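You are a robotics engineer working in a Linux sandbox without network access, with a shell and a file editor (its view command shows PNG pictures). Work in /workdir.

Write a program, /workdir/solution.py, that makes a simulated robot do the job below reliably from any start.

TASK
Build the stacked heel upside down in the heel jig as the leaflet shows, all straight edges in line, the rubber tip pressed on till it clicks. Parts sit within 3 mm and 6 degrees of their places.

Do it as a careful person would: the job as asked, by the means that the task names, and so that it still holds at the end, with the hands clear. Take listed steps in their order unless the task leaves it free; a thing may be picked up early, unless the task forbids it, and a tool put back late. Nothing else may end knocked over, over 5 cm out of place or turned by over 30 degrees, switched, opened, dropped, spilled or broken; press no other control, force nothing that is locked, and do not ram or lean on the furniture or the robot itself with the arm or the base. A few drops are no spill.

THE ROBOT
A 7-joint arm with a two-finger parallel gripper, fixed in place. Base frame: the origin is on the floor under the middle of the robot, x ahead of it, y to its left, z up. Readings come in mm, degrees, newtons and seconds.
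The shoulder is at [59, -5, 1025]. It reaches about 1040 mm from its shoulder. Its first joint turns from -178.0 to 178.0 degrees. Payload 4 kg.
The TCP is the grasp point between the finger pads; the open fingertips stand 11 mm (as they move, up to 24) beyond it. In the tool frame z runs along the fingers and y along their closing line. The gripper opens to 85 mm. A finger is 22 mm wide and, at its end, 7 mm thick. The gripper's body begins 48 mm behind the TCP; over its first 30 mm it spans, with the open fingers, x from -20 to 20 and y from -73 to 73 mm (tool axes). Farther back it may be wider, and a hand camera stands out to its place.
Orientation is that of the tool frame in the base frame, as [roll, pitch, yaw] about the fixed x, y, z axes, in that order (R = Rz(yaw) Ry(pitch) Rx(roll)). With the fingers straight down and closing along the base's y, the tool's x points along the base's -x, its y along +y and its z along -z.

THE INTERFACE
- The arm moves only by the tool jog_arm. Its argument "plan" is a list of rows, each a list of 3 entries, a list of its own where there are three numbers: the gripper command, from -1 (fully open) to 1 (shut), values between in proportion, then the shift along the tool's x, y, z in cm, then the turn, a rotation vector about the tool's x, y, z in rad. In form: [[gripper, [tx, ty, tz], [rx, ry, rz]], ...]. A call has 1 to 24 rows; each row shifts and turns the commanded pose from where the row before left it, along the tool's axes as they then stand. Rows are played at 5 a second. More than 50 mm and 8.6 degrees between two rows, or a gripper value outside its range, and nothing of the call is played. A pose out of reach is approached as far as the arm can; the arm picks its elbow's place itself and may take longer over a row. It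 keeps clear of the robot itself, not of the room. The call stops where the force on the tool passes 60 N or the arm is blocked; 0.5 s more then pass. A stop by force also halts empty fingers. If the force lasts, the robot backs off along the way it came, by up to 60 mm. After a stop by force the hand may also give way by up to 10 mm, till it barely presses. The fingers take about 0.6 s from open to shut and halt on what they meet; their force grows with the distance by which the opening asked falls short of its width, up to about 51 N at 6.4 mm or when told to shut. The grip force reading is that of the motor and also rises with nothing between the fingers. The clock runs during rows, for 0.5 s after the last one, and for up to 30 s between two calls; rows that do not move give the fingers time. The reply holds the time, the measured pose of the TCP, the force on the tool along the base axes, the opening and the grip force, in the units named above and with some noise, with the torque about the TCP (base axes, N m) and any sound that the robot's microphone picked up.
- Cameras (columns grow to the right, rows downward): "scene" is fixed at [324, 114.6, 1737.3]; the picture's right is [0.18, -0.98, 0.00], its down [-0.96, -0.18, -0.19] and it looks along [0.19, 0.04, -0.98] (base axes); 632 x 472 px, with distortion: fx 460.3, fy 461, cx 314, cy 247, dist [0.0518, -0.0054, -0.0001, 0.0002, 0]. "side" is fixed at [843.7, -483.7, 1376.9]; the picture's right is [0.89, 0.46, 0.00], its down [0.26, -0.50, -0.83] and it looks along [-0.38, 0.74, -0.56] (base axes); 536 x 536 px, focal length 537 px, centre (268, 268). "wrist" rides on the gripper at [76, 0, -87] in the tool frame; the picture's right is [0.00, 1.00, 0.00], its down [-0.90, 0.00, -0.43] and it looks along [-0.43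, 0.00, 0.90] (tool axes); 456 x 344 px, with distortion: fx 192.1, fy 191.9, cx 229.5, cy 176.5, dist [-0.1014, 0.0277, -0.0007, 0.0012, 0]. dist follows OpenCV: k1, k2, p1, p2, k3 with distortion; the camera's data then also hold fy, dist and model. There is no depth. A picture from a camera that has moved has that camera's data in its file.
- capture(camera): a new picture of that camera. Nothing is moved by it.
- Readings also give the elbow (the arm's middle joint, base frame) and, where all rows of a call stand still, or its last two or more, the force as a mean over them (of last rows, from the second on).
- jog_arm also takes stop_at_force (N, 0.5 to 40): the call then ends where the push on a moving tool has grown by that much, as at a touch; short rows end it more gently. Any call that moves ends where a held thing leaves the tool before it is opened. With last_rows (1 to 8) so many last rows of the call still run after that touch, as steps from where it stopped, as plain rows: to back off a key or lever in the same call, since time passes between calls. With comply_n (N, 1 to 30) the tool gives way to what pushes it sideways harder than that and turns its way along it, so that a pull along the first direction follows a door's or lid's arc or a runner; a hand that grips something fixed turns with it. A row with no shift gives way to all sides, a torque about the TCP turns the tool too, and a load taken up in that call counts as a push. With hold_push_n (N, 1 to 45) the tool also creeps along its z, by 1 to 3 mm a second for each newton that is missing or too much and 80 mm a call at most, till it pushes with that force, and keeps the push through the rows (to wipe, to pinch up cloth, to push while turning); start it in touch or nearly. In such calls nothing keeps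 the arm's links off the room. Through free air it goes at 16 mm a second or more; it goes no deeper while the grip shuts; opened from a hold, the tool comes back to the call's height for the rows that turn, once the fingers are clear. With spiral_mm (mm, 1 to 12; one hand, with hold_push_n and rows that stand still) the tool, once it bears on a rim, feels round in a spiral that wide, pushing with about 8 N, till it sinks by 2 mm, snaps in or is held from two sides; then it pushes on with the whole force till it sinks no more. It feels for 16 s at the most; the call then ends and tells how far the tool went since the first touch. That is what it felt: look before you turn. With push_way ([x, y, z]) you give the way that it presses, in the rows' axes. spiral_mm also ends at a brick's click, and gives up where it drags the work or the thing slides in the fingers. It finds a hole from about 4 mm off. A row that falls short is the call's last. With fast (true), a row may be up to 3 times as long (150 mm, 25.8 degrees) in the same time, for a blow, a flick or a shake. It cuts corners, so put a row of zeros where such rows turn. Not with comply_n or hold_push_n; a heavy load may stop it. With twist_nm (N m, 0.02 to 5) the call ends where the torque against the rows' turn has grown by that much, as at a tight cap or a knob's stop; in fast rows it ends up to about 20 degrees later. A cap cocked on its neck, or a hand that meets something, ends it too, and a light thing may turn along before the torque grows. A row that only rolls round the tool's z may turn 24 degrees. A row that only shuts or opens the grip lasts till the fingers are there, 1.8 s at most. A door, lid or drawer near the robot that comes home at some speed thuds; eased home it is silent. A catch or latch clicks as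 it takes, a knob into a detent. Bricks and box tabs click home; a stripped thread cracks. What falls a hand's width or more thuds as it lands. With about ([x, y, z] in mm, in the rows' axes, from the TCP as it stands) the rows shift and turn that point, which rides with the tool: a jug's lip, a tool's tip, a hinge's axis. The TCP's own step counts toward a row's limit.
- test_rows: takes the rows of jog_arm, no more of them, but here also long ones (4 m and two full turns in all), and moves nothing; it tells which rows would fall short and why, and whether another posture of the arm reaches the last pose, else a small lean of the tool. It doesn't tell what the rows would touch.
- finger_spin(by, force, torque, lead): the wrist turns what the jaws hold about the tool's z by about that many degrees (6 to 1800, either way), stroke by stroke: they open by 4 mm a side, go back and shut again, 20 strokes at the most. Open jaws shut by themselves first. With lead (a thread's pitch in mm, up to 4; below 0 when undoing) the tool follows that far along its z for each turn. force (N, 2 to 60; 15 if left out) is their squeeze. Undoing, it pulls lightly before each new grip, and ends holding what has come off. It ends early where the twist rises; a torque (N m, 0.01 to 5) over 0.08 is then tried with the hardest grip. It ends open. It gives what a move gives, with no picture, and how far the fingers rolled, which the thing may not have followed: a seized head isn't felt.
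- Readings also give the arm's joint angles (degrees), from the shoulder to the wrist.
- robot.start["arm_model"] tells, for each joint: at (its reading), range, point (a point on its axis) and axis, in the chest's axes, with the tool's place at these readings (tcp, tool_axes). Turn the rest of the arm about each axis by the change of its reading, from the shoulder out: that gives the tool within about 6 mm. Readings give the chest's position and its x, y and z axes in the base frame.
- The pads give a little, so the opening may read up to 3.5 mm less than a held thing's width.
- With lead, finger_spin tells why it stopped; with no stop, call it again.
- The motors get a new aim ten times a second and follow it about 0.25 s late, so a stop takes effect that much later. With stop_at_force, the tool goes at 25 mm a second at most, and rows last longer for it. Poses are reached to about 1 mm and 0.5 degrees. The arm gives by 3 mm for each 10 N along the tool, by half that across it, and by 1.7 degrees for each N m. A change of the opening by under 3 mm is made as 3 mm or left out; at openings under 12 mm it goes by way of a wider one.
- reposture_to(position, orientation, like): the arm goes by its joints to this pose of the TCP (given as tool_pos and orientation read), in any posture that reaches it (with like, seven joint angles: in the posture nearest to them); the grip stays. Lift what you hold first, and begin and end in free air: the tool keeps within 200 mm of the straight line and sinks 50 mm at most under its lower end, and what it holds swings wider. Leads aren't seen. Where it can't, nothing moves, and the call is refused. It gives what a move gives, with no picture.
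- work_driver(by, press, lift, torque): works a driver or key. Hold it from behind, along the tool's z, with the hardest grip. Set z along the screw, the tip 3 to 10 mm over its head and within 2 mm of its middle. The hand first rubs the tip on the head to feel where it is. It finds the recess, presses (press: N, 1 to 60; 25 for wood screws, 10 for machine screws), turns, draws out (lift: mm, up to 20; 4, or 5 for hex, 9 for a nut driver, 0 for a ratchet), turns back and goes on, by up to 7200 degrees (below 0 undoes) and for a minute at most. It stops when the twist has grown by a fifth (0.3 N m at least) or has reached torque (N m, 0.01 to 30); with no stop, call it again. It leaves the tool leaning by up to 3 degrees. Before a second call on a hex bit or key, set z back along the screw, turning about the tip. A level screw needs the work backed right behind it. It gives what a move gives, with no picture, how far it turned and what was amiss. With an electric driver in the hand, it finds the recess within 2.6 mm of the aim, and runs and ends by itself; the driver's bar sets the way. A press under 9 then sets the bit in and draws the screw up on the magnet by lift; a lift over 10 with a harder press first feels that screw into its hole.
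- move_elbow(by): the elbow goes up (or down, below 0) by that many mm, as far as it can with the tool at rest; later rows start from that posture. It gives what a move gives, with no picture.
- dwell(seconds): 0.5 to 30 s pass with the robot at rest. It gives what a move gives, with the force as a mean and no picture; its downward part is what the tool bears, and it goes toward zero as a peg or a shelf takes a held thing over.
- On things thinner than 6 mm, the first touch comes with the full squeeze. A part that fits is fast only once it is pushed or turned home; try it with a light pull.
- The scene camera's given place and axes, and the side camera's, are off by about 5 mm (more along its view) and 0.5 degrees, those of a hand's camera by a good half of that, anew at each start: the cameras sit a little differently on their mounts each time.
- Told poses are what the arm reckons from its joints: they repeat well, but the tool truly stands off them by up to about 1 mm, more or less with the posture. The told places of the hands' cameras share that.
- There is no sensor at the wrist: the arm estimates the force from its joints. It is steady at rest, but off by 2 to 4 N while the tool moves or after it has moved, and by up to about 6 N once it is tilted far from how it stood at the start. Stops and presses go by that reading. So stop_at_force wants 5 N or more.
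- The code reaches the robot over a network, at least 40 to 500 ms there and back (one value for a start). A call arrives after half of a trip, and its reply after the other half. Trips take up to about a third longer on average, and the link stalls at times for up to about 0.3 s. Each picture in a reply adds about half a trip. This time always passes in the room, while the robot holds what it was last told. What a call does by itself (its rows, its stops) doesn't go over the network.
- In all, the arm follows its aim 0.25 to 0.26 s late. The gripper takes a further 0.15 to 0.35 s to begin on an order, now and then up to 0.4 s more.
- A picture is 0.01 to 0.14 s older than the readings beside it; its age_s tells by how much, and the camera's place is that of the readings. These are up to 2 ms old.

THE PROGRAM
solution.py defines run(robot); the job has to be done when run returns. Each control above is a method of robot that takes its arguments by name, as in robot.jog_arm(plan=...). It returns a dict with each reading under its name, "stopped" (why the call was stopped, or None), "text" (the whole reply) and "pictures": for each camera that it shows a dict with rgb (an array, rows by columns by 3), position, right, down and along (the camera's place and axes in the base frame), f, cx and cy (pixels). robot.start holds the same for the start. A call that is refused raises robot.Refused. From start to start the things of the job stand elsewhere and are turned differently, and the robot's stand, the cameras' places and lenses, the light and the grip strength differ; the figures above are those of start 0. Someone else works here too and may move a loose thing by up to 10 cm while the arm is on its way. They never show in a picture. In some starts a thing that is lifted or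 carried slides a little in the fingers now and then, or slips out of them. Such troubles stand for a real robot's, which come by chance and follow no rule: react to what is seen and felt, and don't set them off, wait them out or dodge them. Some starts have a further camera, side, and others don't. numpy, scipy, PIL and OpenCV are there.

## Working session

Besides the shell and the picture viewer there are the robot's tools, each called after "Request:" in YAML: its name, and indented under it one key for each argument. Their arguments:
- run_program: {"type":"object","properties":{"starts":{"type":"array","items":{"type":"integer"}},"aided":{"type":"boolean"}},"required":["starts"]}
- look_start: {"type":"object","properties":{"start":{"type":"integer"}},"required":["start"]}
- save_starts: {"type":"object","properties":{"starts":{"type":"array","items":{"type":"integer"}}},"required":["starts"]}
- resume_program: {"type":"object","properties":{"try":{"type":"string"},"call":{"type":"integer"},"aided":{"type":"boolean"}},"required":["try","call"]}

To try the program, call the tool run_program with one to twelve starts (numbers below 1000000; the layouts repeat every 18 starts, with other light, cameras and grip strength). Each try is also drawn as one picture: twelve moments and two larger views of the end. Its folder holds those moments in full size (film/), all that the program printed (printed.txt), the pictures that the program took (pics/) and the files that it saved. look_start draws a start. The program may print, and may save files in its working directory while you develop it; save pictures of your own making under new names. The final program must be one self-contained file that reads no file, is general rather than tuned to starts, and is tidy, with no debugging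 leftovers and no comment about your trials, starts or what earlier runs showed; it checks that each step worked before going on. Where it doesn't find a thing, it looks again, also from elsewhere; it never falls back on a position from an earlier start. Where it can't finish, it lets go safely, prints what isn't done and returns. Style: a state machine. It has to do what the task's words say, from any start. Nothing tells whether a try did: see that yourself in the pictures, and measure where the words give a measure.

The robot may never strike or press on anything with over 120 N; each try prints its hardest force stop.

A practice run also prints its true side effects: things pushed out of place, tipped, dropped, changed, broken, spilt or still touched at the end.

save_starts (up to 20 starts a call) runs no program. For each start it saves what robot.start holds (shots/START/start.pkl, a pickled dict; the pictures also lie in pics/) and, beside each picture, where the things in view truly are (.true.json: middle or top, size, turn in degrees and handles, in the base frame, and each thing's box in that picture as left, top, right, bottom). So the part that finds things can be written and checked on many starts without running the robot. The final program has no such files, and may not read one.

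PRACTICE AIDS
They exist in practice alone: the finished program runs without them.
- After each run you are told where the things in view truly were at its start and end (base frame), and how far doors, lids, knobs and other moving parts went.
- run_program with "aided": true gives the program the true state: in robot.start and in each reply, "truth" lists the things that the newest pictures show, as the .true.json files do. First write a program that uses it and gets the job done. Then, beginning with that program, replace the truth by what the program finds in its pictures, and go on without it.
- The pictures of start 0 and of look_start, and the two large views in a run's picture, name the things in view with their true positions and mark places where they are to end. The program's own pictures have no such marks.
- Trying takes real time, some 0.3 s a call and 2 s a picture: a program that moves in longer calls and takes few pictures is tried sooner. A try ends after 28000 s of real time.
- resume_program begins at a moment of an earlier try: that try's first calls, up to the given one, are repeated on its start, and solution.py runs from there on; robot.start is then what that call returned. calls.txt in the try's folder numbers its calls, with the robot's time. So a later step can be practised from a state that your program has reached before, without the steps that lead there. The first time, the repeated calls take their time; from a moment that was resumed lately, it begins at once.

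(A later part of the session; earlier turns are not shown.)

```bash
cd /workdir && sed -n 105,180p src/b_vision.py; cat src/d_bench.py
```

```text
def log_colour(rgb):
    red, green, blue = np.moveaxis(np.log(np.maximum(rgb, 0) + 4), -1, 0)
    return np.stack([red - green, blue - green, (red + green + blue) / 3], -1)


def bench_colour(view, grid, level):
    """The commonest light colour on the grid."""
    points = grid.points(level)
    colours = log_colour(view.colours(points))[view.shows(points)]
    light = colours[colours[:, 2] > np.percentile(colours[:, 2], 90) - 0.7]
    light = light[::1 + len(light) // 4000]
    trials = light[::1 + len(light) // 150]
    alike = (np.abs(light - trials[:, None]) < [0.025, 0.025, 0.2]).all(2)
    return np.median(light[alike[alike.sum(1).argmax()]], 0)


def colour_distance(part, colour, shading=1.0):
    """Gloss may pale a colour and shadow may darken it, but its hue stays."""
    strength = np.hypot(*part.colour[:2])
    way = np.array(part.colour[:2]) / strength
    hue, light = colour[..., :2] - part.colour[:2], colour[..., 2] - part.colour[2]
    return np.linalg.norm([hue @ way / (0.04 + 0.13 * strength), hue @ [-way[1], way[0]] / 0.035,
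                           light / np.where(light > 0, 0.12, 0.28) / shading], axis=0)


def top_colour(view, part, pose):
    x, y = np.meshgrid(np.linspace(-0.38, 0.38, 9), np.linspace(0.12, 0.72, 9))
    spots = np.c_[x.ravel() * part.width, y.ravel() * part.length - PIN_LINE]
    return np.median(log_colour(view.colours(apply(pose, at_height(spots, part.height)))), 0)


# ------------------------------------------------------------------ fitting shapes to edges

FLAT = (20, 20, 0, 0, 0, 20)        # how far a pose may give in a fit: x, y, z and the turns
SLIDE = (10, 2, 2, 0, 4, 4)
ANYHOW = (20, 20, 20, 20, 20, 20)
DEPTH_BIAS = 0.5                    # a held part looks this much farther off than it is
GAMMA = 1.7                         # undone at edges, or blur would make dark things look smaller


@dataclass
class Fit:
    pose: np.ndarray
    support: float                  # the share of the shape's edges that the picture confirms


def edge_score(tensor, normals):
    """Near 1 on a clear edge with that normal, near 0 or less elsewhere."""
    nx, ny = normals[..., 0], normals[..., 1]
    across = tensor[..., 0] * nx * nx + 2 * tensor[..., 1] * nx * ny + tensor[..., 2] * ny * ny
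    total = tensor[..., 0] + tensor[..., 2]
    return np.maximum(2 * across - total, 0) ** 2 / (total + 1e-6) / (total + 8 * np.sqrt(total) + 8)


def search(view, shape, pose, reach, turns):
    """The best of the poses shifted by up to `reach` in their own plane and turned by `turns`."""
    step = 1.2 * np.linalg.norm(view.eye - pose[:3, 3]) / view.focal[0]
    run = np.arange(-np.ceil(reach / step), np.ceil(reach / step) + 1) * step
    shifts = np.array([(x, y, 0) for x in run for y in run]) @ pose[:3, :3].T
    best = (-np.inf, pose)
    for turn in turns:
        trial = pose @ twist([*shape.middle, 0, 0, turn]) @ twist([*-shape.middle, 0, 0, 0])
        points, normals, weights = (each[::2] for each in view.edges_of(shape, trial))
        if len(points) >= 8:
            pixels = view.project(apply(trial, points) + shifts[:, None])
            scores = edge_score(sample(view.tensor, pixels, cv2.INTER_LINEAR), normals) @ weights
            score = scores.max() / (weights.sum() + 3)
            if score > best[0]:
                best = (score, shifted(trial, shifts[scores.argmax()]))
    return best[1]


def find_edges(view, pixels, normals, gate):
    """For each pixel, the edge within `gate` along its normal, and whether there is one."""
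    run = np.arange(-gate - 1.25, gate + 1.3, 0.25)


# ------------------------------------------------------------------ the bench and where to grip

SMALL_THING, TALL_THING, LEANING_SLOPE = 32.0, 275.0, 2.0
MARGINS = (8.0, 4.5, 2.5)
HOVER, STAND_BACK, APPROACH = 62.0, 60.0, 30.0
LEANS_ON_BENCH, LEANS_IN_AIR = (-24, 48), (-40, 80)
TOPPLE = 62.0                       # let go at less of a slant, a part falls flat the right way up


def disc(radius):
    return cv2.getStructuringElement(cv2.MORPH_ELLIPSE, (2 * round(radius) + 1,) * 2)


class Bench:
    """What is known of the bench: its height, the jig, the loose parts and other things on it."""

    def __init__(self, level, jig):
        self.level, self.jig = level, jig
        self.grid = Grid(jig[:3, 3], 480, 1.5)
        self.loose = {}
        self.built = []
        self.scene = self.bare = self.clutter = None

    def off_jig(self, grid):
        x, y, _ = np.moveaxis(np.abs(apply(inv(self.jig), grid.points(self.level))), -1, 0)
        return (x > PLATE_HALF[0] + 10) | (y > PLATE_HALF[1] + 10)

    def plain_top(self):
        """Where the scene camera shows the bare top of the bench, and how light each cell is."""
        view, points = self.scene, self.grid.points(self.level)
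        white = bench_colour(view, Grid(self.jig[:3, 3], 250, 4), self.level)
        colours = cv2.GaussianBlur(log_colour(view.colours(points)) - white, (0, 0), 1.2)
        light = np.where(view.shows(points), colours[..., 2], -5)
        smooth = cv2.morphologyEx(light, cv2.MORPH_GRADIENT, disc(2)) < 0.11
        plain = (np.abs(colours[..., :2]) < 0.04).all(2) & (np.abs(light + 0.2) < 0.4) & smooth
        labels = ndimage.label(cv2.morphologyEx(np.uint8(plain), cv2.MORPH_OPEN, disc(2)))[0]
        near_jig = np.linalg.norm(self.grid.xy - self.jig[:2, 3], axis=2) < 130
        largest = np.bincount(labels[near_jig], minlength=2)[1:].argmax() + 1
        return np.uint8(labels == largest), light

    def survey(self, view, parts):
        """Finds the loose parts and the obstacles in a view of the scene camera."""
        self.scene, cell, coarse = view, self.grid.cell, Grid(self.jig[:3, 3], 480, 2.5)
        top = cv2.morphologyEx(self.plain_top()[0], cv2.MORPH_CLOSE, disc(50 / cell))
        allowed = (self.look_up(cv2.dilate(top, disc(30 / cell)), coarse.xy) > 0) & self.off_jig(coarse)
        self.loose.update(find_parts(view, parts, coarse, allowed, self.level))
        self.map_clutter()

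    def map_clutter(self):
        """Reckons how high the things may stand that are no part of the job."""
        grid, cell = self.grid, self.grid.cell
        bare, light = self.plain_top()
        known = np.zeros_like(bare)
        for pose, polygon, height in self.blocks():
            for z in (0, height):
                grid.fill(known, self.seen_at(pose, z), polygon, 1)
        own = cv2.dilate(known, disc(9 / cell))
        bare |= own
        things = cv2.morphologyEx(1 - bare, cv2.MORPH_OPEN, disc(3))
        floor = cv2.morphologyEx(np.uint8(light < -0.75), cv2.MORPH_OPEN, disc(25 / cell))
        things &= 1 - cv2.dilate(floor, disc(12 / cell))
        large = cv2.morphologyEx(things, cv2.MORPH_OPEN, disc(24 / cell))
        labels = ndimage.label(things)[0]
        large = np.uint8(np.isin(labels, labels[large > 0]))
        large = cv2.morphologyEx(large, cv2.MORPH_CLOSE, disc(45 / cell))
        large = cv2.morphologyEx(large, cv2.MORPH_OPEN, disc(24 / cell))
        things |= large & (1 - own)
        slope = ndimage.distance_transform_edt(large) * cell * LEANING_SLOPE
        self.clutter = np.float32(things * np.minimum(SMALL_THING + slope, TALL_THING))
        self.bare = (bare > 0) & (floor == 0)

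    def seen_at(self, pose, height):
        """Where on the bench the scene camera shows a thing that stands so high at this pose."""
        eye = self.scene.eye
        return shifted(pose, (pose[:3, 3] - eye) * height / (eye[2] - self.level - height))

    def blocks(self, without=None):
        """The pose, outline and height of the things of the job."""
        blocks = [(self.jig, box_polygon(EAR_END, EAR_HALF), EAR_TOP + 3),
                  (self.jig, box_polygon(*PLATE_HALF), PLATE_TOP)]
        pins = box_polygon(PIN_X + PIN_RADIUS, PIN_RADIUS)
        for part, pose in self.loose.items():
            if part is not without:
                outline = heel_polygon(part.width)
                top = max(apply(pose, at_height(outline, z))[:, 2].max() for z in (0, part.height))
                blocks.append((pose, outline, top - self.level))
                if part is SEAT:
                    blocks.append((pose, pins, pose[2, 3] + PIN_TOP - self.level))
        if self.built:
            blocks.append((self.jig, heel_polygon(SEAT.width), POCKET_FLOOR + stack_height(len(self.built))))
            blocks.append((self.jig, pins, POCKET_FLOOR + PIN_TOP))
        return sorted(blocks, key=lambda block: block[2])

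    def relief(self, without=None):
        """The heights over the bench, with everything widened by each of the margins."""
        heights = np.zeros_like(self.clutter)
        for pose, polygon, height in self.blocks(without):
            self.grid.fill(heights, pose, polygon, float(height))
        heights = np.maximum(heights, self.clutter)
        return [cv2.dilate(heights, disc(margin / self.grid.cell)) for margin in MARGINS]

    def look_up(self, image, points):
        cells = np.clip(np.round(self.grid.cells(points)), 0, len(image) - 1).astype(int)
        return image[cells[..., 1], cells[..., 0]]

    def headroom(self, heights, points):
        """How far these points stay over whatever stands on the bench."""
        under = self.look_up(heights, points)
        return np.min(points[..., 2] - self.level - under, where=under > 0, initial=np.inf)

    def could_lie(self, part, pose):
        """Whether the part would there be out of the others' places and have something to rest on."""
        points, core = apply(pose, part_points(part)), apply(pose, part.core)
        others = {other: raised(self.jig, POCKET_FLOOR + stack_height(count))
                  for count, other in enumerate(self.built)} | self.loose
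        if any(np.linalg.norm(apply(place, other.core) - core) < 6
               for other, place in others.items() if other is not part):
            return False
        rest = self.level + self.look_up(self.relief(without=part)[0], points).max()
        return points[:, 2].min() > self.level - 4 and (core[2] < rest + 14 or tilt_of(pose) > 84)

    def shift(self, by):
        self.grid.corner = self.grid.corner + by[:2]
        self.grid.xy = self.grid.xy + by[:2]
        self.level += by[2]
        self.loose = {part: shifted(pose, by) for part, pose in self.loose.items()}


@lru_cache(maxsize=None)
def span(part, turn):
    """The middle and the width of the part between pads that are turned so far against it."""
    rim = along_polygon(heel_polygon(part.width), 0.5, corner_gap=0)[0]
    along, across = heading(turn)[:2], heading(turn + 90)[:2]
    reach = rim @ across
    contacts = [rim[np.abs(reach - end) < 0.4].mean(0) for end in (reach.min(), reach.max())]
    middle = along * np.mean(contacts @ along) + across * (reach.min() + reach.max()) / 2
    return middle, np.ptp(reach)


@dataclass(frozen=True)
class Grasp:
    """A way to hold a part by its edges."""
    part: Part
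    turn: float                     # of the tool against the part
    lean: float
    play: float                     # by how much the fingers open wider than the part
    clear: float                    # how far the fingertips stay over the part's underside
    ahead: float = 0.0              # how far off the middle they take it

    @property
    def width(self):
        return span(self.part, self.turn)[1]

    @property
    def opening(self):
        return min(self.width + self.play, FULL_OPENING)

    def tool(self, pose):
        """The tool's pose on a part at `pose`."""
        middle, width = span(self.part, self.turn)
        tool = tool_pose([*middle, 0], self.turn, self.lean)
        tool[:2, 3] += tool[:2, 0] * (np.clip(self.lean / 5, -6, 6) + self.ahead)
        tool[:2, 3] -= tool[:2, 2] * finger_reach(width)
        return pose @ raised(tool, self.clear + finger_drop(tool, width))

    def hover(self, pose):
        return raised(self.tool(pose), HOVER)


def drawn_back(tool, by):
    return shifted(tool, -by * tool[:3, 2])


def turn_cost(turn):
    """A part is held best by its sides, and worst by a corner."""
    return {90: 0, 0: 0.8}.get(turn % 180, 4)


def roll_cost(arm, tool):
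    return max(0, abs(arm.roll(tool)) - 120) / 50


def margin_cost(points, bench, relief):
    """Grows as these points of the hand come nearer to things, and is infinite where they touch."""
    if points[:, 2].min() < bench.level:
        return np.inf
    return next((cost for cost, heights in zip((0, 1.5, 5), relief)
                 if bench.headroom(heights, points) > 0), np.inf)


def grasp_cost(grasp, pose, bench, relief, arm):
    """Infinite where the hand can't get there. Also tells whether it can go on to the jig."""
    tool, over_jig = grasp.tool(pose), raised(grasp.tool(bench.jig), 100)
    if not (arm.reaches(tool, 4) and arm.reaches(raised(tool, HOVER + 20), 4)):
        return np.inf, False
    points = apply(tool, hand_points(grasp.opening))
    points[:, 2] += bench.level + 0.1 - points[:, 2].min()
    direct = not grasp.lean and arm.reaches(over_jig, 4)
    cost = (margin_cost(points, bench, relief) + (12 - grasp.play) / 3 + grasp.lean / 10
            + turn_cost(grasp.turn) + roll_cost(arm, tool) + roll_cost(arm, over_jig)
            + 8 * (not direct) + 2 * (not arm.reaches(shifted(over_jig, -STAND_BACK * over_jig[:3, 0]))))
    return cost, direct


def plan_grasp(part, pose, bench, arm, favourite=None):
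    """The best grasp on a part that lies flat on the bench, and whether it also serves to put the
    part into the jig. For that, the seat is held above the pocket's rim."""
    relief, options = bench.relief(without=part), []
    for turn, lean, play in itertools.product(range(0, 360, 45), range(0, 50, 8), (12, 6)):
        clear = PLATE_TOP - POCKET_FLOOR + 2 if part is SEAT and not lean else 0.8
        grasp = Grasp(part, turn, lean, play, clear)
        cost, direct = grasp_cost(grasp, pose, bench, relief, arm)
        options.append((cost - 1.5 * (grasp == favourite), grasp, direct))
    cost, grasp, direct = min(options, key=lambda option: option[0])
    return (grasp, direct) if np.isfinite(cost) else (None, False)


def lean_against(held):
    """How far the tool leans against the held part, and at what slant it can set it down."""
    lean = np.degrees(np.arctan2(held[0, 2], -held[2, 2]))
    return lean, np.clip(lean - np.clip(lean, *LEANS_ON_BENCH), -TOPPLE, TOPPLE)


def plan_rescue(part, pose, bench, arm, failed):
    """The best grasp with which a part that lies anyhow can be set down the right way up, and the
    tool's pose for it. It is to be unlike the poses that have failed."""
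    relief, best = bench.relief(without=part), (np.inf, None, None)
    clears = (0.8, 0.3 * part.height, 0.55 * part.height)
    for face, turn, lean in itertools.product((pose, turned_over(part, pose)), range(0, 360, 45),
                                              range(-48, 90, 8)):
        tool = Grasp(part, turn, lean, 0, 0).tool(face)
        against, slant = lean_against(inv(tool) @ pose)
        if tilt_of(tool) < 128 or not LEANS_IN_AIR[0] < against - slant < LEANS_IN_AIR[1]:
            continue
        base = (turn_cost(turn) + (180 - tilt_of(tool) + abs(against) + 2 * abs(slant - against)) / 15 + roll_cost(arm, tool)
                + 6 * sum(np.abs(untwist(inv(each) @ tool)).max() < 20 for each in failed))
        for play, clear, ahead in itertools.product((15, 8), clears, (0, -7, 7)):
            cost = base + (15 - play) / 4 + 6 * clear / part.height + abs(ahead) / 5
            if cost < best[0]:
                grasp = Grasp(part, turn, lean, play, clear, ahead)
                cost += approach_cost(grasp, grasp.tool(face), bench, relief, arm)
                if cost < best[0]:
                    best = (cost, grasp, grasp.tool(face))
    return best[1:]


def approach_cost(grasp, tool, bench, relief, arm):
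    """Infinite where the hand can't come in along its fingers and shut them."""
    path = [drawn_back(tool, back) for back in (0, APPROACH / 2, APPROACH)]
    if not all(arm.reaches(each, 4) for each in (*path, raised(tool, 80))):
        return np.inf
    points = np.vstack([apply(tool, hand_points(grasp.width)),
                        *(apply(each, hand_points(grasp.opening)) for each in path)])
    return margin_cost(points + [0, 0, 0.5], bench, relief)


def setting_down(part, held):
    """The tool's pose, in the frame of a place on the bench, at which to let go of the part."""
    tool, slant = inv(held), lean_against(held)[1]
    tool = twist([*part.core, *-slant * tool[:3, 1]]) @ shifted(tool, -part.core)
    hand = hand_points(FULL_OPENING)
    lowest = min(apply(tool @ held, part_points(part))[:, 2].min(),
                 apply(tool, hand[hand[:, 2] < -20])[:, 2].min() - 8)
    return raised(tool, -lowest)


def free_spot(part, tool, setting, bench, arm):
    """Where the hand, now at `tool`, can put the part so that it can be gripped from above."""
    relief = bench.relief(without=part)
    spots = bench.grid.xy[::10, ::10].reshape(-1, 2)
    room = ndimage.distance_transform_edt(bench.bare & (relief[-1] == 0)) * bench.grid.cell
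    room = bench.look_up(room, spots)
    radius = np.linalg.norm(spots - arm.shoulder[:2], axis=1)
    merit = (np.minimum(room, 70) - np.linalg.norm(spots - tool[:2, 3], axis=1) / 20
             - np.maximum(radius - 620, 0))
    kept_roll = np.clip(arm.roll(tool), -110, 110) * (tilt_of(setting) > 130)
    for spot_xy in spots[[index for index in np.argsort(-merit) if room[index] > 42]]:
        bearing = np.degrees(np.arctan2(*(spot_xy - arm.shoulder[:2])[::-1]))
        for roll in kept_roll + np.array([0, -40, 40]):
            spot = make_pose([*spot_xy, bench.level], (0, 0, bearing + roll - yaw_of(setting)))
            there = spot @ setting
            if (arm.reaches(there, 6) and arm.reaches(raised(there, 90), 6)
                    and bench.headroom(relief[0], apply(there, hand_points(FULL_OPENING))) > 0
                    and plan_grasp(part, spot, bench, arm)[1]):
                return spot
    return None
```

```bash
cd /workdir && cat src/c_arm.py src/z_dev.py
```

```text
# ------------------------------------------------------------------ the arm

FULL_OPENING = 85.0
UPPER_ARM, FOREARM, WRIST_BEHIND_TCP = 421.0, 314.5, 309.5
WRIST_RANGE, BEND_RANGE, ROLL_RANGE = (290.0, 712.0), 110.0, 165.0
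ROW_SHIFT, ROW_TURN, ROWS_PER_CALL = 40.0, 7.5, 24


class Trouble(Exception):
    """A step has not worked; the message says what was seen or felt."""


def tool_pose(position, yaw, lean=0.0):
    """Fingers down and the camera toward `yaw`; `lean` points the fingers that way, too."""
    return make_pose(position, (180, 0, yaw)) @ twist([0, 0, 0, 0, lean, 0])


def between(a, b, share):
    six = untwist(inv(a) @ b)
    return a @ twist(share * six)


class Arm:
    def __init__(self, robot):
        self.robot, self.reading = robot, robot.start
        joints = np.array(robot.start["arm_model"]["point"]) + robot.start["chest position"]
        self.shoulder = np.r_[joints[0, :2], joints[1, 2]]
        self.aim = self.pose            # the commanded pose, from which the next rows start
        self.opening_asked = min(self.opening, FULL_OPENING)
        self.held_width = None
        self.pushing = self.clicked = self.cramped = False

    @property
    def pose(self):
        return make_pose(self.reading["tool_pos"], self.reading["orientation"])

    @property
    def opening(self):
        return self.reading["opening"]

    @property
    def fingertips(self):
        """The height of the lowest point of the fingers."""
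        return self.pose[2, 3] - finger_drop(self.pose, self.opening)

    def wrist(self, pose):
        """The wrist's level distance and bearing from the shoulder, and its height over it."""
        x, y, z = apply(pose, (0, 0, -WRIST_BEHIND_TCP)) - self.shoulder
        return np.hypot(x, y), np.degrees(np.arctan2(y, x)), z

    def roll(self, pose):
        """About how far the last joint is turned at that pose."""
        return wrap(yaw_of(pose) - self.wrist(pose)[1])

    def reaches(self, pose, spare=0.0):
        """Whether the arm gets there with its elbow up."""
        radius, bearing, height = self.wrist(pose)
        span = np.hypot(radius, height)
        if not WRIST_RANGE[0] + spare < span < WRIST_RANGE[1] - spare:
            return False
        slope = np.arctan2(height, radius) - np.arccos(
            (span ** 2 + FOREARM ** 2 - UPPER_ARM ** 2) / (2 * span * FOREARM))
        forearm = np.cos(slope) * heading(bearing) + [0, 0, np.sin(slope)]
        return (forearm @ pose[:3, 2] > np.cos(np.radians(BEND_RANGE))
                and abs(self.roll(pose)) < ROLL_RANGE - spare / 2)

    def arc_to(self, target):
        """Poses on an arc round the shoulder, turning the way that the last joint can go."""
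        start, last_joint = self.aim, self.reading["joint angles"][6]
        first = np.array([*self.wrist(start)[:2], last_joint + wrap(self.roll(start) - last_joint)])
        last = np.array([*self.wrist(target)[:2], self.roll(target)])
        leans = [make_pose((0, 0, 0), (0, 0, -yaw_of(pose))) @ pose for pose in (start, target)]
        poses = []
        for share in np.linspace(0, 1, 25):
            radius, bearing, roll = first + share * (last - first)
            pose = make_pose((0, 0, 0), (0, 0, bearing + roll)) @ between(*leans, share)
            pose[:3, 3] = self.shoulder + radius * heading(bearing) + WRIST_BEHIND_TCP * pose[:3, 2]
            pose[2, 3] = start[2, 3] + share * (target[2, 3] - start[2, 3])
            poses.append(pose)
        return poses

    def take(self, reply):
        self.reading = reply
        self.clicked |= any(sound in str(reply.get("heard")) for sound in ("snap", "click"))
        if self.held_width is not None and (self.opening < self.held_width - 12
                                            or "left the tool" in str(reply["stopped"])):
            self.held_width, self.aim, self.pushing = None, self.pose, False
            raise Trouble("the part slipped out of the fingers")

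    def play(self, poses, **options):
        """Goes through the poses, one row each. Tells whether the rows ran to their end."""
        grip = 1 - 2 * self.opening_asked / FULL_OPENING
        for first in range(0, len(poses), ROWS_PER_CALL):
            rows = []
            for pose in poses[first:first + ROWS_PER_CALL]:
                six, self.aim = untwist(inv(self.aim) @ pose), pose
                rows.append([grip, (six[:3] / 10).tolist(), np.radians(six[3:]).tolist()])
            self.take(self.robot.jog_arm(plan=rows, **options))
            self.cramped = "out of reach" in self.reading["text"]
            if self.reading["stopped"] or self.cramped:
                self.aim = self.pose
                return False
        return True

    def follow(self, poses):
        """Goes along the poses in free air, in even rows."""
        poses = [self.aim, *poses]
        steps = np.array([untwist(inv(a) @ b) for a, b in zip(poses, poses[1:])])
        rows = np.maximum(np.linalg.norm(steps[:, :3], axis=1) / ROW_SHIFT,
                          np.linalg.norm(steps[:, 3:], axis=1) / ROW_TURN)
        run = np.r_[0, np.cumsum(rows + 1e-6)]
        places = np.interp(np.linspace(0, run[-1], int(run[-1]) + 2)[1:], run, range(len(poses)))
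        legs = np.minimum(places.astype(int), len(poses) - 2)
        path = [between(poses[leg], poses[leg + 1], at - leg) for leg, at in zip(legs, places)]
        if not self.play(path) or np.linalg.norm(self.pose[:3, 3] - self.aim[:3, 3]) > 8:
            self.aim = self.pose
            raise Trouble("the arm did not get where it was sent")
        self.aim = between(self.aim, self.pose, 0.4)

    def move(self, target):
        self.follow([target])

    def feel_down(self, depth, pace=1.5, force=6.0):
        """Goes down until the hand or its load touches something. Tells whether it did."""
        start, slow = self.aim, min(depth, 8.0)
        depths = np.r_[np.linspace(0, depth - slow, int(np.ceil((depth - slow) / 4)) + 1)[1:],
                       np.linspace(depth - slow, depth, int(np.ceil(slow / pace)) + 1)[1:]]
        if self.play([raised(start, -each) for each in depths], stop_at_force=force):
            return False
        self.aim = raised(start, self.pose[2, 3] - start[2, 3])
        return True

    def feel_toward(self, target):
        """Goes slowly to the target, unless the hand touches something on the way."""
        start, rows = self.aim, int(np.linalg.norm(target[:3, 3] - self.aim[:3, 3]) / 3) + 1
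        self.play([between(start, target, (row + 1) / rows) for row in range(rows)], stop_at_force=6)

    def push(self, force):
        """Bears on what is under the tool with that force."""
        self.pushing = True
        self.play([self.aim] * 6, hold_push_n=force)

    def ease_off(self):
        """Ends a push, so that the arm does not spring on when the fingers let go."""
        if self.pushing:
            self.push(5)
            self.aim, self.pushing = raised(self.aim, self.pose[2, 3] - self.aim[2, 3] - 2), False

    @property
    def awkward(self):
        """Whether the elbow is down or the wrist is turned over: some places are then out of reach."""
        _, upper_arm, swing, _, forearm, bend, _ = self.reading["joint angles"]
        return upper_arm < 0 or abs(swing) > 45 or abs(forearm) > 90 or bend < 0

    def straighten(self, height):
        """Rises into free air and changes to the posture with the elbow up and the wrist plain."""
        for _ in range(12):
            if self.pose[2, 3] < height - 10:
                self.play([raised(self.aim, min(ROW_SHIFT, height - self.pose[2, 3]))])
        x, y, z = self.pose[:3, 3] - self.shoulder
        bearing, radius = np.degrees(np.arctan2(y, x)), np.clip(np.hypot(x, y), 380, 520)
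        for roll, lift in itertools.product((np.clip(self.roll(self.pose), -90, 90), 0), (0, 60)):
            place = self.shoulder + radius * heading(bearing) + [0, 0, z + lift]
            try:
                self.take(self.robot.reposture_to(
                    position=place.tolist(), orientation=[180, 0, float(wrap(bearing + roll))],
                    like=[float(bearing), 20, 0, 90, 0, 70, float(roll)]))
                break
            except self.robot.Refused:
                print("refused", roll, lift, self.reading["joint angles"])  # DEV
                continue
        else:
            self.take(self.robot.move_elbow(by=300))
        print("repostured", self.reading["joint angles"], self.reading["tool_pos"])  # DEV
        self.aim, self.cramped = self.pose, False

    def open_to(self, opening):
        self.held_width = None
        if opening != self.opening_asked:
            self.opening_asked = opening
            self.play([self.aim])

    def shut_on(self, width):
        """Tells whether the fingers have closed on something of that width."""
        self.open_to(0.0)
        self.rest()
        if not width - 6 < self.opening < width + 3:
            return False
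        self.held_width = width
        return True

    def rest(self):
        self.take(self.robot.dwell(seconds=0.5))

    def picture(self, camera):
        self.rest()
        return self.robot.capture(camera=camera)["pictures"][camera]


import pickle
np.set_printoptions(suppress=True, precision=2)
_run, _LOG, _print = run, [], print
_ARM = []; _PURE = []; _LIMIT = [1300]
MOST_TROUBLES = 8
_DEV = open("dev.txt", "w")
def print(*a):
    head = f"[{_ARM[0].reading['time']:.0f} p{len(_LOG)-1}]" if _ARM else ""
    _print(head, *a, file=_DEV, flush=True)
    if len(a) == 1 and "in place" not in a[0] or a[0] == "Not done:": _print(head, *a)
_init = Arm.__init__
def _new_init(self, robot):
    _init(self, robot); _ARM.append(self); _PURE.append(self.aim); jog = robot.jog_arm
    def spy(plan, **k):
        for _, t, r in plan: _PURE[0] = _PURE[0] @ twist(np.r_[np.array(t) * 10, np.degrees(r)])
        return jog(plan=plan, **k)
    robot.jog_arm = spy
Arm.__init__ = _new_init
_take = Arm.take
def _new_take(self, reply):
    extra = {k: str(v)[:90] for k, v in reply.items() if k not in ('tool_pos','orientation','contact_force','moment','opening','grasp_force','time','stopped','text','truth','pictures','joint angles','elbow','mean force',"joints allow a turn about the tool's z of",'chest position','chest axes') and 'changed by as much' not in str(v)}
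    if extra: print("   !", extra, reply['tool_pos'], reply['opening'], reply['joint angles'])
    _take(self, reply)
Arm.take = _new_take
_JOB = []
_jinit = Job.__init__
def _new_jinit(self, robot):
    _jinit(self, robot); _JOB.append(self)
Job.__init__ = _new_jinit
def _picture(self, camera):
    self.rest()
    r = self.robot.capture(camera=camera)
    if self.reading['time'] > _LIMIT[0]: raise SystemExit("too long")
    import inspect
    j = _JOB[0]
    _LOG.append(dict(pic=r["pictures"][camera], camera=camera, state={k: v for k, v in self.reading.items() if k != 'pictures'}, truth=r.get("truth"),
        tag=[f.function for f in inspect.stack()[1:5] if f.function not in ('look', 'run', 'view_jig')][0], mount=j.mount, aim=self.aim, pure=_PURE[0], held=j.held, pins=j.pins,
        built=len(j.bench.built) if j.bench else 0, level=j.bench and j.bench.level, jig=j.bench and j.bench.jig,
        loose=j.bench and {p.width: q for p, q in j.bench.loose.items()}))
    return r["pictures"][camera]
Arm.picture = _picture
_N = [0]
_recover = Job.recover
def _new_recover(self):
    robot, self.arm.robot = self.arm.robot, None
    reading, self.arm.reading = self.arm.reading, None
    _N[0] += 1
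    if _N[0] < 4 and self.bench and self.to_build:
        d = dict(self.__dict__, arm=dict(self.arm.__dict__), grasp=None, time=reading['time'], bench=dict(self.bench.__dict__, scene=None, grid=self.bench.grid.corner + 480, built=len(self.bench.built), loose={p.width: q for p, q in self.bench.loose.items()}))
        pickle.dump(d, open(f"job{_N[0]}.pkl", "wb"))
    self.arm.robot, self.arm.reading = robot, reading
    return _recover(self)
Job.recover = _new_recover
def run(robot):
    try:
        _run(robot)
    finally:
        pickle.dump(_LOG, open("log.pkl", "wb")); _DEV.close()
```

```bash
cd /workdir && sed -n 1,290p src/e_job.py
```

```text
# ------------------------------------------------------------------ the job

CALIBRATION_VIEWS = (           # the tool's roll, its stand back from the jig, its height over it
    (0, 60, 150), (-70, 0, 95), (-140, 50, 95), (-35, 75, 85), (70, 0, 150), (140, 10, 95),
    (60, 70, 95))
ENTRY_ROUNDS = (                # offsets from the measured pins: their length and their ways
    (0.0, (0, 0)), (0.0, (0, 0)), (0.9, (270, 0, 90, 180)), (1.4, (315, 45, 135, 225)),
    (2.0, range(0, 360, 45)))
SEARCH_VIEWS = ((-85, 0), (-35, -65), (-35, 65))    # the tool's shifts from the place searched
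PIN_BIAS = 0.55                 # the lit flanks of the pins draw their fit toward the camera
PRESS_FORCES = (15, 25, 35, 45)
FREE_AIR = 240.0                # over the bench
MOST_TROUBLES, MOST_STEPS = 25, 220


class State(Enum):
    SURVEY = auto()
    CALIBRATE = auto()
    LOCATE = auto()
    PICK = auto()
    SHIFT = auto()
    PLACE = auto()
    VERIFY = auto()
    PRESS = auto()
    RECOVER = auto()
    SEARCH = auto()
    RETRIEVE = auto()
    DONE = auto()
    GIVE_UP = auto()


class Job:
    def __init__(self, robot):
        self.arm = Arm(robot)
        self.bench = None
        self.camera_places = []         # of the hand's camera, in the tool frame
        self.mount = None               # the error of the hand's camera
        self.scene_shift = np.zeros(3)  # and that of the scene camera
        self.pins = None                # the pose of the seat in the jig
        self.grasp, self.direct = None, False
        self.held = None                # the pose of the held part in the tool frame,
        self.gripped = None             # and what it was when the fingers shut
        self.last_place = None          # where the next part was last known to be
        self.failed_grasps = []
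        self.park_side, self.search_roll = -1, 0

    @property
    def to_build(self):
        return LEAFLET_ORDER[len(self.bench.built) if self.bench else 0:]

    @property
    def part(self):
        return self.to_build[0]

    @property
    def rim(self):
        """The height over the pocket's floor at which the next part meets the pocket or the pins."""
        return PLATE_TOP - POCKET_FLOOR if self.part is SEAT else PIN_TOP

    # ---- looking and moving

    def look(self):
        """A view of the hand's camera. Its told place is steadier than the reading of the tool."""
        view = View(self.arm.picture("wrist"), self.mount)
        self.camera_places.append(inv(self.arm.pose) @ view.told)
        first, *_ = places = self.camera_places[:len(CALIBRATION_VIEWS)]
        camera = first @ twist(np.mean([untwist(inv(first) @ each) for each in places], 0))
        view.tool, view.opening = view.told @ inv(camera), self.arm.opening
        return view

    def body(self):
        """Points of the hand and of what it holds, in the tool frame."""
        points = hand_points(round(max(self.arm.opening, self.arm.opening_asked)))
        if self.held is None:
            return points
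        return np.vstack([points, apply(self.held, part_points(self.part))])

    def travel(self, target):
        """Goes to the target: up, over whatever stands in the way, and down."""
        arm, points = self.arm, self.body()
        path = arm.arc_to(target)
        heights = self.bench.relief(self.part if self.held is not None else None)[0]
        cruise = max(pose[2, 3] + 12 - min(self.bench.headroom(heights, apply(pose, points)),
                                           apply(pose, points)[:, 2].min() - self.bench.level - 8)
                     for pose in path)
        path = [raised(pose, max(0, cruise - pose[2, 3])) for pose in path]
        if path[0][2, 3] > arm.aim[2, 3] + 2:
            arm.move(path[0])
        arm.follow(path)
        if path[-1][2, 3] > target[2, 3]:
            arm.move(target)

    def park(self):
        """Takes the arm to the side of what the scene camera looks at."""
        arm, view = self.arm, View(self.arm.robot.start["pictures"]["scene"])
        middle = view.eye + view.pose[:3, 2] * (BENCH_HEIGHT - view.eye[2]) / view.pose[2, 2]
        middle = self.bench.jig[:3, 3] if self.bench else middle
        bearing = np.degrees(np.arctan2(*(middle - arm.shoulder)[1::-1])) + 80 * self.park_side
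        roll = np.clip(arm.reading["joint angles"][6], -90, 90)
        target = tool_pose(arm.shoulder + 400 * heading(bearing), bearing + roll)
        if self.bench:
            self.travel(target)
        else:
            arm.follow(arm.arc_to(target))
        if arm.awkward:
            arm.straighten(target[2, 3])

    def update_loose(self, view):
        """Takes the poses of the part and its neighbours from a close view."""
        bench, centre = self.bench, self.bench.loose[self.part]
        white = bench_colour(view, Grid(centre[:3, 3], 150, 4), bench.level)
        for part, pose in list(bench.loose.items()):
            if gap(pose, centre) < 110:
                fit = track(view, PartShape(part), pose, 12, range(-8, 9, 4))
                if likeness(view, part, fit, white) > 0.08:
                    bench.loose[part] = fit.pose
                elif part is self.part:
                    del bench.loose[part]
        if self.part not in bench.loose:
            grid = Grid(centre[:3, 3], 170, 1.5)
            bench.loose.update(find_parts(view, self.to_build, grid, bench.off_jig(grid), bench.level))

    def measure_held(self, view):
        """Follows the part if it has slid in the fingers."""
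        fit = fit_held(view, self.part, self.gripped, self.held)
        print("held", untwist(inv(self.gripped) @ fit.pose), round(fit.support, 2))  # DEV
        if fit.support < 0.5:
            raise Trouble("the part no longer lies in the fingers as it was gripped")
        self.held = fit.pose
        view.cover(apply(view.tool @ fit.pose, part_points(self.part)))

    def on_top(self, view, count):
        """The fit of the last of the first `count` parts, if it lies in its place in the jig."""
        part, below = LEAFLET_ORDER[count - 1], stack_height(count - 1)
        shape, guess = PartShape(part, threaded=True), raised(self.pins, below)
        fit = track(view, shape, guess, 3, (-3, 0, 3))
        white = bench_colour(view, Grid(self.pins[:3, 3], 150, 4), self.bench.level)
        colour = top_colour(view, part, fit.pose) - white
        nearest = min(LEAFLET_ORDER[max(0, count - 2):count], key=lambda each: colour_distance(each, colour))
        print("top", untwist(inv(guess) @ fit.pose)[[0, 1, 5]], round(fit.support, 2), colour, round(colour_distance(part, colour), 1), nearest.name)  # DEV
        in_place = gap(fit.pose, self.bench.jig) < 4 and abs(wrap(yaw_of(fit.pose) - yaw_of(guess))) < 6
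        return fit if fit.support > 0.5 and in_place and nearest is part else None

    def measure_stack(self, view, count):
        """Follows the pins, which may have shifted in the jig. Tells whether the stack is right."""
        top = self.on_top(view, count)
        if top is not None and count < len(LEAFLET_ORDER):
            bias = PIN_BIAS * heading(yaw_of(view.tool))
            shape, prior = PinShape(stack_height(count)), shifted(self.pins, bias)
            starts = [shifted(prior, (x, y, 0)) for x in (-0.8, 0, 0.8) for y in (-0.8, 0, 0.8)]
            starts.append(raised(top.pose, -stack_height(count - 1)))
            fit = max((refine([view], shape, start, (2, 2, 0, 0, 0, 1), prior, (1.5, 1.2, 1.0))
                       for start in starts), key=lambda each: each.support)
            trust = np.interp(fit.support, (0.4, 0.85), (0.2, 0.9))
            self.pins = shifted(between(prior, fit.pose, trust), -bias)
            print("pins", untwist(inv(self.bench.jig) @ fit.pose)[[0, 1, 5]], round(fit.support, 2), untwist(inv(self.bench.jig) @ self.pins)[[0, 1, 5]])  # DEV
        return top is not None

    def stand_back(self, pose):
        """The pose from which the hand's camera looks down on what is under `pose`."""
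        way = heading(yaw_of(pose))
        backs = [shifted(pose, -back * way) for back in np.linspace(STAND_BACK, 0, 7)]
        return next((each for each in backs if self.arm.reaches(each)), pose)

    def view_jig(self):
        """A view down on the jig, with an empty hand that stays clear of the stack."""
        arm = self.arm
        over = self.pins[:3, 3] + [0, 0, PIN_TOP + 22 + finger_reach(arm.opening)]
        poses = [tool_pose(over, yaw) for yaw in (yaw_of(arm.aim), arm.wrist(self.pins)[1])]
        self.travel(self.stand_back(poses[0] if arm.reaches(poses[0]) else poses[1]))
        return self.look()

    def look_around(self, place):
        """Views of a place from three sides, from over whatever may lie there."""
        arm, bench, views = self.arm, self.bench, []
        bearing, heights = arm.wrist(make_pose(place))[1], bench.relief()[0]
        over = tool_pose([*place[:2], bench.level + 120], bearing + self.search_roll)
        for ahead, aside in SEARCH_VIEWS:
            for nudge in sorted(range(-300, 301, 20), key=abs):
                target = shifted(over @ make_pose((ahead, aside, 0)), nudge * heading(bearing))
                target = raised(target, max(0, 15 - bench.headroom(heights, apply(target, self.body()))))
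                if arm.reaches(target, 6):
                    self.travel(target)
                    views.append(self.look())
                    break
        return views

    def likely_places(self):
        """Where to search for the next part, the likeliest places first."""
        bench, places = self.bench, []
        sweep = [bench.jig @ make_pose((x, y, 0)) for x in (0, -200, 200) for y in (-110, 110)]
        for pose in (bench.loose.get(self.part), self.last_place, bench.jig, *sweep):
            if pose is not None and all(gap(pose, other) > 60 for other in places):
                places.append(pose)
        return [pose[:3, 3] for pose in places]

    def over_jig(self):
        """The tool's pose with the held part clear over its place."""
        return raised(self.pins, self.rim + 15) @ inv(self.held)

    def held_height(self):
        return (self.arm.pose @ self.held)[2, 3] - self.pins[2, 3]

    def line_up(self, goal):
        """Brings the held part to the goal, as the hand's camera sees it."""
        self.arm.move(goal @ inv(self.held))
        for _ in range(3):
            view = self.look()
            self.measure_held(view)
            seen = view.tool @ self.held
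            off = np.abs(untwist(inv(goal) @ seen)).max()
            print("line", untwist(inv(goal) @ seen))  # DEV
            if off > 0.2:
                self.arm.move(between(seen, goal, 0.75) @ inv(seen) @ self.arm.aim)
            if off < 1.2:
                return

    def try_entry(self, offset):
        """Lowers the held part gently, and tells by its height whether it has gone in."""
        arm, part, rim = self.arm, self.part, self.rim
        self.line_up(self.pins @ make_pose(offset + [0, 0, rim + 3.5]))
        touched = arm.feel_down(11 if part is SEAT else 9, pace=1.0, force=5.0)
        if part is TIP:
            arm.clicked = False
            arm.push(10)
        arm.rest()
        print("entry", offset[:2], touched, untwist(inv(self.pins) @ arm.pose @ self.held), arm.reading["contact_force"])  # DEV
        return self.held_height() < rim - {SEAT: 2.6, TIP: 1.0}.get(part, 3.5)

    def send_home(self):
        """Lowers a part that has gone in, or presses the tip on. Tells whether it can be left."""
        arm, home = self.arm, stack_height(len(self.bench.built))
        if self.part is TIP:
            self.press_till_click()
            return arm.clicked or self.held_height() < home + 1
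        for force in (9, 12, 15):
            if self.held_height() < home + 1.3:
                return True
            arm.feel_down(self.held_height() - home + 3, force=force)
            print("down", untwist(inv(self.pins) @ self.arm.pose @ self.held), "home", home, self.arm.reading["contact_force"])  # DEV
        return self.held_height() < (home + 1.8 if self.part is SEAT else PIN_TOP - 8)

    def press_till_click(self):
        for force in PRESS_FORCES:
            if not self.arm.clicked:
                self.arm.push(force)
                print("press", force, round(self.arm.fingertips - self.pins[2, 3], 2), self.arm.reading["contact_force"], self.arm.clicked)  # DEV

    def rise(self):
        """Goes straight up until the hand and its load are clear of what is under them."""
        arm, bench = self.arm, self.bench
        arm.ease_off()
        points = apply(arm.pose, self.body())
        over_jig = np.linalg.norm(points[:, :2] - bench.jig[:2, 3], axis=1).min() < 80
        clear = bench.level + (POCKET_FLOOR + PIN_TOP + 22 if over_jig else 40)
        if points[:, 2].min() < clear - 3:
            arm.move(raised(arm.aim, clear - points[:, 2].min()))

    def let_go(self):
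        self.arm.ease_off()
        self.held = None
        self.arm.open_to(self.grasp.opening)
        self.arm.rest()

    # ---- states

    def survey(self):
        """Finds the jig, the parts and the obstacles in the scene camera's picture."""
        self.park()
        view = View(self.arm.picture("scene"))
        view.pose = shifted(view.told, self.scene_shift)
        if self.bench is None:
            jig = find_jig(view, Grid(view.eye, 850, 3), BENCH_HEIGHT)
            if jig is None:
                self.park_side *= -1
                raise Trouble("the jig is not in sight")
            self.bench = Bench(BENCH_HEIGHT, jig)
        self.bench.survey(view, self.to_build)
        return State.CALIBRATE if self.mount is None else State.SEARCH

    def calibrate(self):
        """Views the jig from several sides and feels for its floor, to true up both cameras."""
        arm, bench, shape = self.arm, self.bench, JigShape()
        jig, views, poses = bench.jig, [], []
        bearing = arm.wrist(jig)[1]
        arm.open_to(FULL_OPENING)
        for roll, back, height in CALIBRATION_VIEWS:
            over = tool_pose(jig[:3, 3] + [0, 0, PLATE_TOP + height], bearing + roll)
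```

```bash
cd /workdir && sed -n 290,560p src/e_job.py
```

```text
            over = tool_pose(jig[:3, 3] + [0, 0, PLATE_TOP + height], bearing + roll)
            target = shifted(over, -back * heading(bearing + roll))
            self.travel(target if arm.reaches(target) else over)
            view = self.look()
            fit = track(view, shape, jig, 10 if views else 25, (-3, 0, 3), (20, 20, 10, 0, 0, 20))
            print("jig", fit.pose[:3, 3].round(1), round(yaw_of(fit.pose), 2), round(fit.support, 2))  # DEV
            if fit.support > 0.55:
                jig = fit.pose
                views.append(view)
                poses.append(jig)
        if len(views) < 4:
            raise Trouble("the hand's camera does not make out the jig")
        arm.open_to(0.0)
        over = apply(jig, SEAT.middle + [0, 0, POCKET_FLOOR + 22 + finger_reach(0)])
        self.travel(tool_pose(over, yaw_of(arm.aim)))
        if not arm.feel_down(34):
            raise Trouble("the fingers did not feel the jig's floor")
        arm.rest()
        level = arm.fingertips - POCKET_FLOOR
        arm.move(raised(arm.aim, 40))
        self.mount, jig = fit_mount(views, poses, level)
        print("mount", untwist(self.mount).round(2), jig[:3, 3].round(2), round(yaw_of(jig), 2))  # DEV
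        self.scene_shift = jig[:3, 3] - bench.jig[:3, 3]
        bench.shift(self.scene_shift)
        bench.jig, self.pins = jig, raised(jig, POCKET_FLOOR)
        return State.LOCATE

    def locate(self):
        """Hovers over the next part until a close look bears out the planned grasp."""
        bench, part, hovering = self.bench, self.part, None
        for _ in range(5):
            if part not in bench.loose:
                raise Trouble(f"the {part.name} is not where it was seen")
            pose = self.last_place = bench.loose[part]
            self.grasp, self.direct = plan_grasp(part, pose, bench, self.arm, self.grasp)
            if self.grasp is None:
                return State.RETRIEVE
            hover = self.grasp.hover(pose)
            if hovering is not None and np.abs(untwist(inv(hovering) @ hover)).max() < 15:
                return State.PICK
            self.arm.open_to(self.grasp.opening)
            self.travel(hover)
            view, hovering = self.look(), hover
            self.update_loose(view)
            if part is TIP and TIP in bench.loose and shows_holes(view, TIP, bench.loose[TIP]):
                print("The rubber tip lies with its holes up and is turned over.")
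                bench.loose[TIP] = turned_over(TIP, bench.loose[TIP])
                return State.RETRIEVE
        raise Trouble(f"the {part.name} does not stay put")

    def pick(self):
        """Feels for the bench on both sides of the part, looks once more and grips."""
        arm, bench, part, grasp = self.arm, self.bench, self.part, self.grasp
        pose = bench.loose[part]
        arm.open_to(grasp.opening)
        arm.move(grasp.hover(pose))
        print("grasp", grasp.turn, grasp.lean, grasp.play, self.direct)  # DEV
        touched = arm.feel_down(arm.fingertips - bench.level + 4)
        arm.rest()
        ground = arm.fingertips
        print("ground", touched, round(ground - bench.level, 2))  # DEV
        if abs(ground - bench.level) > 3:
            arm.move(grasp.hover(pose))
            raise Trouble(f"the fingers did not come down beside the {part.name}")
        pose = raised(pose, ground - pose[2, 3] if touched else 0)
        arm.move(grasp.tool(pose))
        fit = track(self.look(), PartShape(part), pose, 4, range(-8, 9, 4))
        if fit.support < 0.55:
            arm.move(raised(arm.aim, HOVER))
            raise Trouble(f"the {part.name} is no longer between the fingers")
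        pose = fit.pose
        print("pre", untwist(inv(arm.pose) @ grasp.tool(pose)).round(2))  # DEV
        if np.abs(untwist(inv(arm.pose) @ grasp.tool(pose))).max() > 1.5:
            arm.move(grasp.tool(pose))
        if not arm.shut_on(grasp.width):
            arm.open_to(grasp.opening)
            arm.move(raised(arm.aim, HOVER))
            raise Trouble(f"the fingers closed to {arm.opening:.0f} mm, not on the {part.name}")
        view = self.look()
        fit = track(view, PartShape(part), pose, 4, range(-8, 9, 4))
        print("shut", arm.opening, round(grasp.width, 1), untwist(inv(pose) @ fit.pose).round(2), round(fit.support, 2))  # DEV
        self.held = self.gripped = inv(view.tool) @ (fit.pose if fit.support > 0.7 else pose)
        arm.move(raised(arm.aim, 25))
        return State.PLACE if self.direct else State.SHIFT

    def shift(self):
        """Sets the held part down where it can be gripped from straight above."""
        arm, bench, part = self.arm, self.bench, self.part
        setting = setting_down(part, self.held)
        spot = free_spot(part, arm.pose, setting, bench, arm)
        if spot is None:
            raise Trouble(f"there is no room to set down the {part.name}")
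        self.travel(raised(spot @ setting, 20))
        arm.feel_down(24)
        print("set", arm.reading["tool_pos"], arm.reading["joint angles"], arm.reading["stopped"])  # DEV
        self.let_go()
        bench.loose[part] = spot
        self.grasp = None
        if tilt_of(setting) < 130:
            arm.move(raised(arm.aim, 2 * HOVER))
            return State.SURVEY
        arm.move(raised(arm.aim, HOVER))
        return State.LOCATE

    def place(self):
        """Lowers the seat into the pocket, or a lift or the tip on to the pins."""
        arm, bench, part = self.arm, self.bench, self.part
        bench.loose.pop(part, None)
        self.travel(self.stand_back(self.over_jig()))
        for length, ways in ENTRY_ROUNDS:
            view = self.look()
            self.measure_held(view)
            if part is SEAT:
                fit = refine([view], JigShape(), bench.jig, (1, 1, 0, 0, 0, 1))
                print("jig", untwist(inv(bench.jig) @ fit.pose).round(2), round(fit.support, 2))  # DEV
                self.pins = raised(fit.pose, POCKET_FLOOR)
            else:
                self.measure_stack(view, len(bench.built))
            arm.move(self.over_jig())
            for way in ways:
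                if self.try_entry(length * heading(way)) and self.send_home():
                    self.let_go()
                    self.rise()
                    self.last_place = bench.jig
                    return State.VERIFY
                arm.ease_off()
                arm.move(raised(arm.aim, self.over_jig()[2, 3] - arm.aim[2, 3]))
            arm.move(self.stand_back(self.over_jig()))
        raise Trouble(f"the {part.name} does not go in")

    def verify(self):
        """Looks whether the part just placed lies on the stack as it should."""
        part = self.part
        if not self.measure_stack(self.view_jig(), len(self.bench.built) + 1):
            raise Trouble(f"the {part.name} is not on the stack")
        if part is TIP:
            return State.PRESS
        self.bench.built.append(part)
        self.last_place, self.failed_grasps = None, []
        print(f"The {part.name} is in place.")
        return State.LOCATE

    def press(self):
        """Feels with the shut fingers whether the tip is down, and presses it on if it is not."""
        arm, top = self.arm, raised(self.pins, stack_height(len(LEAFLET_ORDER)))
        arm.open_to(0.0)
        self.travel(tool_pose(top[:3, 3] + [0, 0, 16 + finger_reach(0)], yaw_of(arm.aim)))
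        if not arm.feel_down(20):
            raise Trouble("the fingers did not meet the rubber tip")
        arm.push(10)
        self.press_till_click()
        proud = arm.fingertips - top[2, 3]
        print("proud", round(proud, 2), arm.clicked)  # DEV
        self.rise()
        fit = self.on_top(self.view_jig(), len(LEAFLET_ORDER))
        if fit is None:
            raise Trouble("the rubber tip is not on the stack")
        if proud > (2.0 if arm.clicked else 0.7):
            print(f"The rubber tip stands {proud:.1f} mm proud and is taken off again.")
            self.bench.loose[TIP] = raised(fit.pose, proud)
            return State.RETRIEVE
        self.bench.built.append(TIP)
        print("The rubber tip is pressed on." if arm.clicked else "The rubber tip is down, without a click.")
        return State.DONE

    def recover(self):
        """Gets the hand empty and clear of the work, for a fresh look at everything."""
        arm = self.arm
        arm.rest()
        if self.held is not None and arm.held_width is None:
            self.last_place = arm.pose @ self.held
            self.bench.loose.pop(self.part, None)
            self.let_go()
        if arm.cramped:
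            arm.straighten(BENCH_HEIGHT + FREE_AIR)
        if self.bench is not None:
            self.rise()
        if self.held is not None:
            return State.SHIFT
        arm.open_to(FULL_OPENING)
        return State.SURVEY

    def search(self):
        """Finds out with the hand's camera where and how the next part lies."""
        bench, part = self.bench, self.part
        home = raised(self.pins, stack_height(len(bench.built)))
        for place in self.likely_places():
            views = self.look_around(place)
            fit = find_askew(views, part, Grid(place, 120, 2), bench.level, bench.could_lie) if views else best_fit([])
            print("search", place, round(fit.support, 2), None if fit.pose is None else untwist(fit.pose))  # DEV
            if fit.support > 0.65:
                break
        else:
            if part in bench.loose:
                return State.LOCATE
            self.park_side *= -1
            self.search_roll = {0: 60, 60: -60, -60: 0}[self.search_roll]
            raise Trouble(f"the {part.name} is not in sight")
        pose, bench.loose[part], self.park_side = fit.pose, fit.pose, -1
        off = untwist(inv(home) @ pose)
        if (np.abs(off) < [3, 3, 2.5, 3, 3, 5]).all() or (part is TIP and self.arm.clicked):
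            del bench.loose[part]
            return State.VERIFY
        bench.map_clutter()
        if tilt_of(pose) < 4 and apply(pose, part.middle)[2] < bench.level + 3:
            bench.loose[part] = make_pose([*pose[:2, 3], bench.level], (0, 0, yaw_of(pose)))
            return State.LOCATE
        return State.RETRIEVE

    def retrieve(self):
        """Takes up a part that lies askew or on top of something."""
        arm, part = self.arm, self.part
        pose = self.last_place = self.bench.loose[part]
        grasp, tool = plan_rescue(part, pose, self.bench, arm, self.failed_grasps)
        if grasp is None:                   # then it is first moved as it lies, to where there is room
            pose = turned_over(part, pose)
            grasp, tool = plan_rescue(part, pose, self.bench, arm, self.failed_grasps)
        if grasp is None:
            raise Trouble(f"there is no room to grip the {part.name}")
        print("rescue", grasp, lean_against(inv(tool) @ pose), round(arm.roll(tool)))  # DEV
        self.grasp = grasp
        self.failed_grasps.append(tool)
        arm.open_to(grasp.opening)
        self.travel(drawn_back(tool, APPROACH))
        arm.feel_toward(tool)
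        arm.rest()
        short = np.linalg.norm(arm.pose[:3, 3] - tool[:3, 3])
        print("short", round(short, 1))  # DEV
        if short > 3.5 or not arm.shut_on(grasp.width):
            arm.open_to(grasp.opening)
            arm.move(drawn_back(tool, APPROACH))
            raise Trouble(f"the fingers did not get hold of the {part.name}")
        self.held = inv(arm.pose) @ pose
        self.rise()
        return State.SHIFT

    def finish(self):
        """Sets down what is still held, takes the hand clear and tells how far the job has got."""
        for step in (self.recover, self.shift, self.park) if self.bench else ():
            try:
                if step != self.shift or self.held is not None:
                    step()
            except (Trouble, self.arm.robot.Refused) as trouble:
                print(f"While clearing away: {trouble}.")
        if self.to_build:
            print("Not done:", ", ".join(part.name for part in self.to_build))
        else:
            print("The heel is built.")


def run(robot):
    job, state, troubles = Job(robot), State.SURVEY, 0
    for _ in range(MOST_STEPS):
        if state in (State.DONE, State.GIVE_UP):
            break
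        try:
            state = getattr(job, state.name.lower())()
        except (Trouble, robot.Refused) as trouble:
            print(f"{state.name}: {trouble}.")
            troubles += 1
            state = State.RECOVER if troubles < MOST_TROUBLES else State.GIVE_UP
    job.finish()
```

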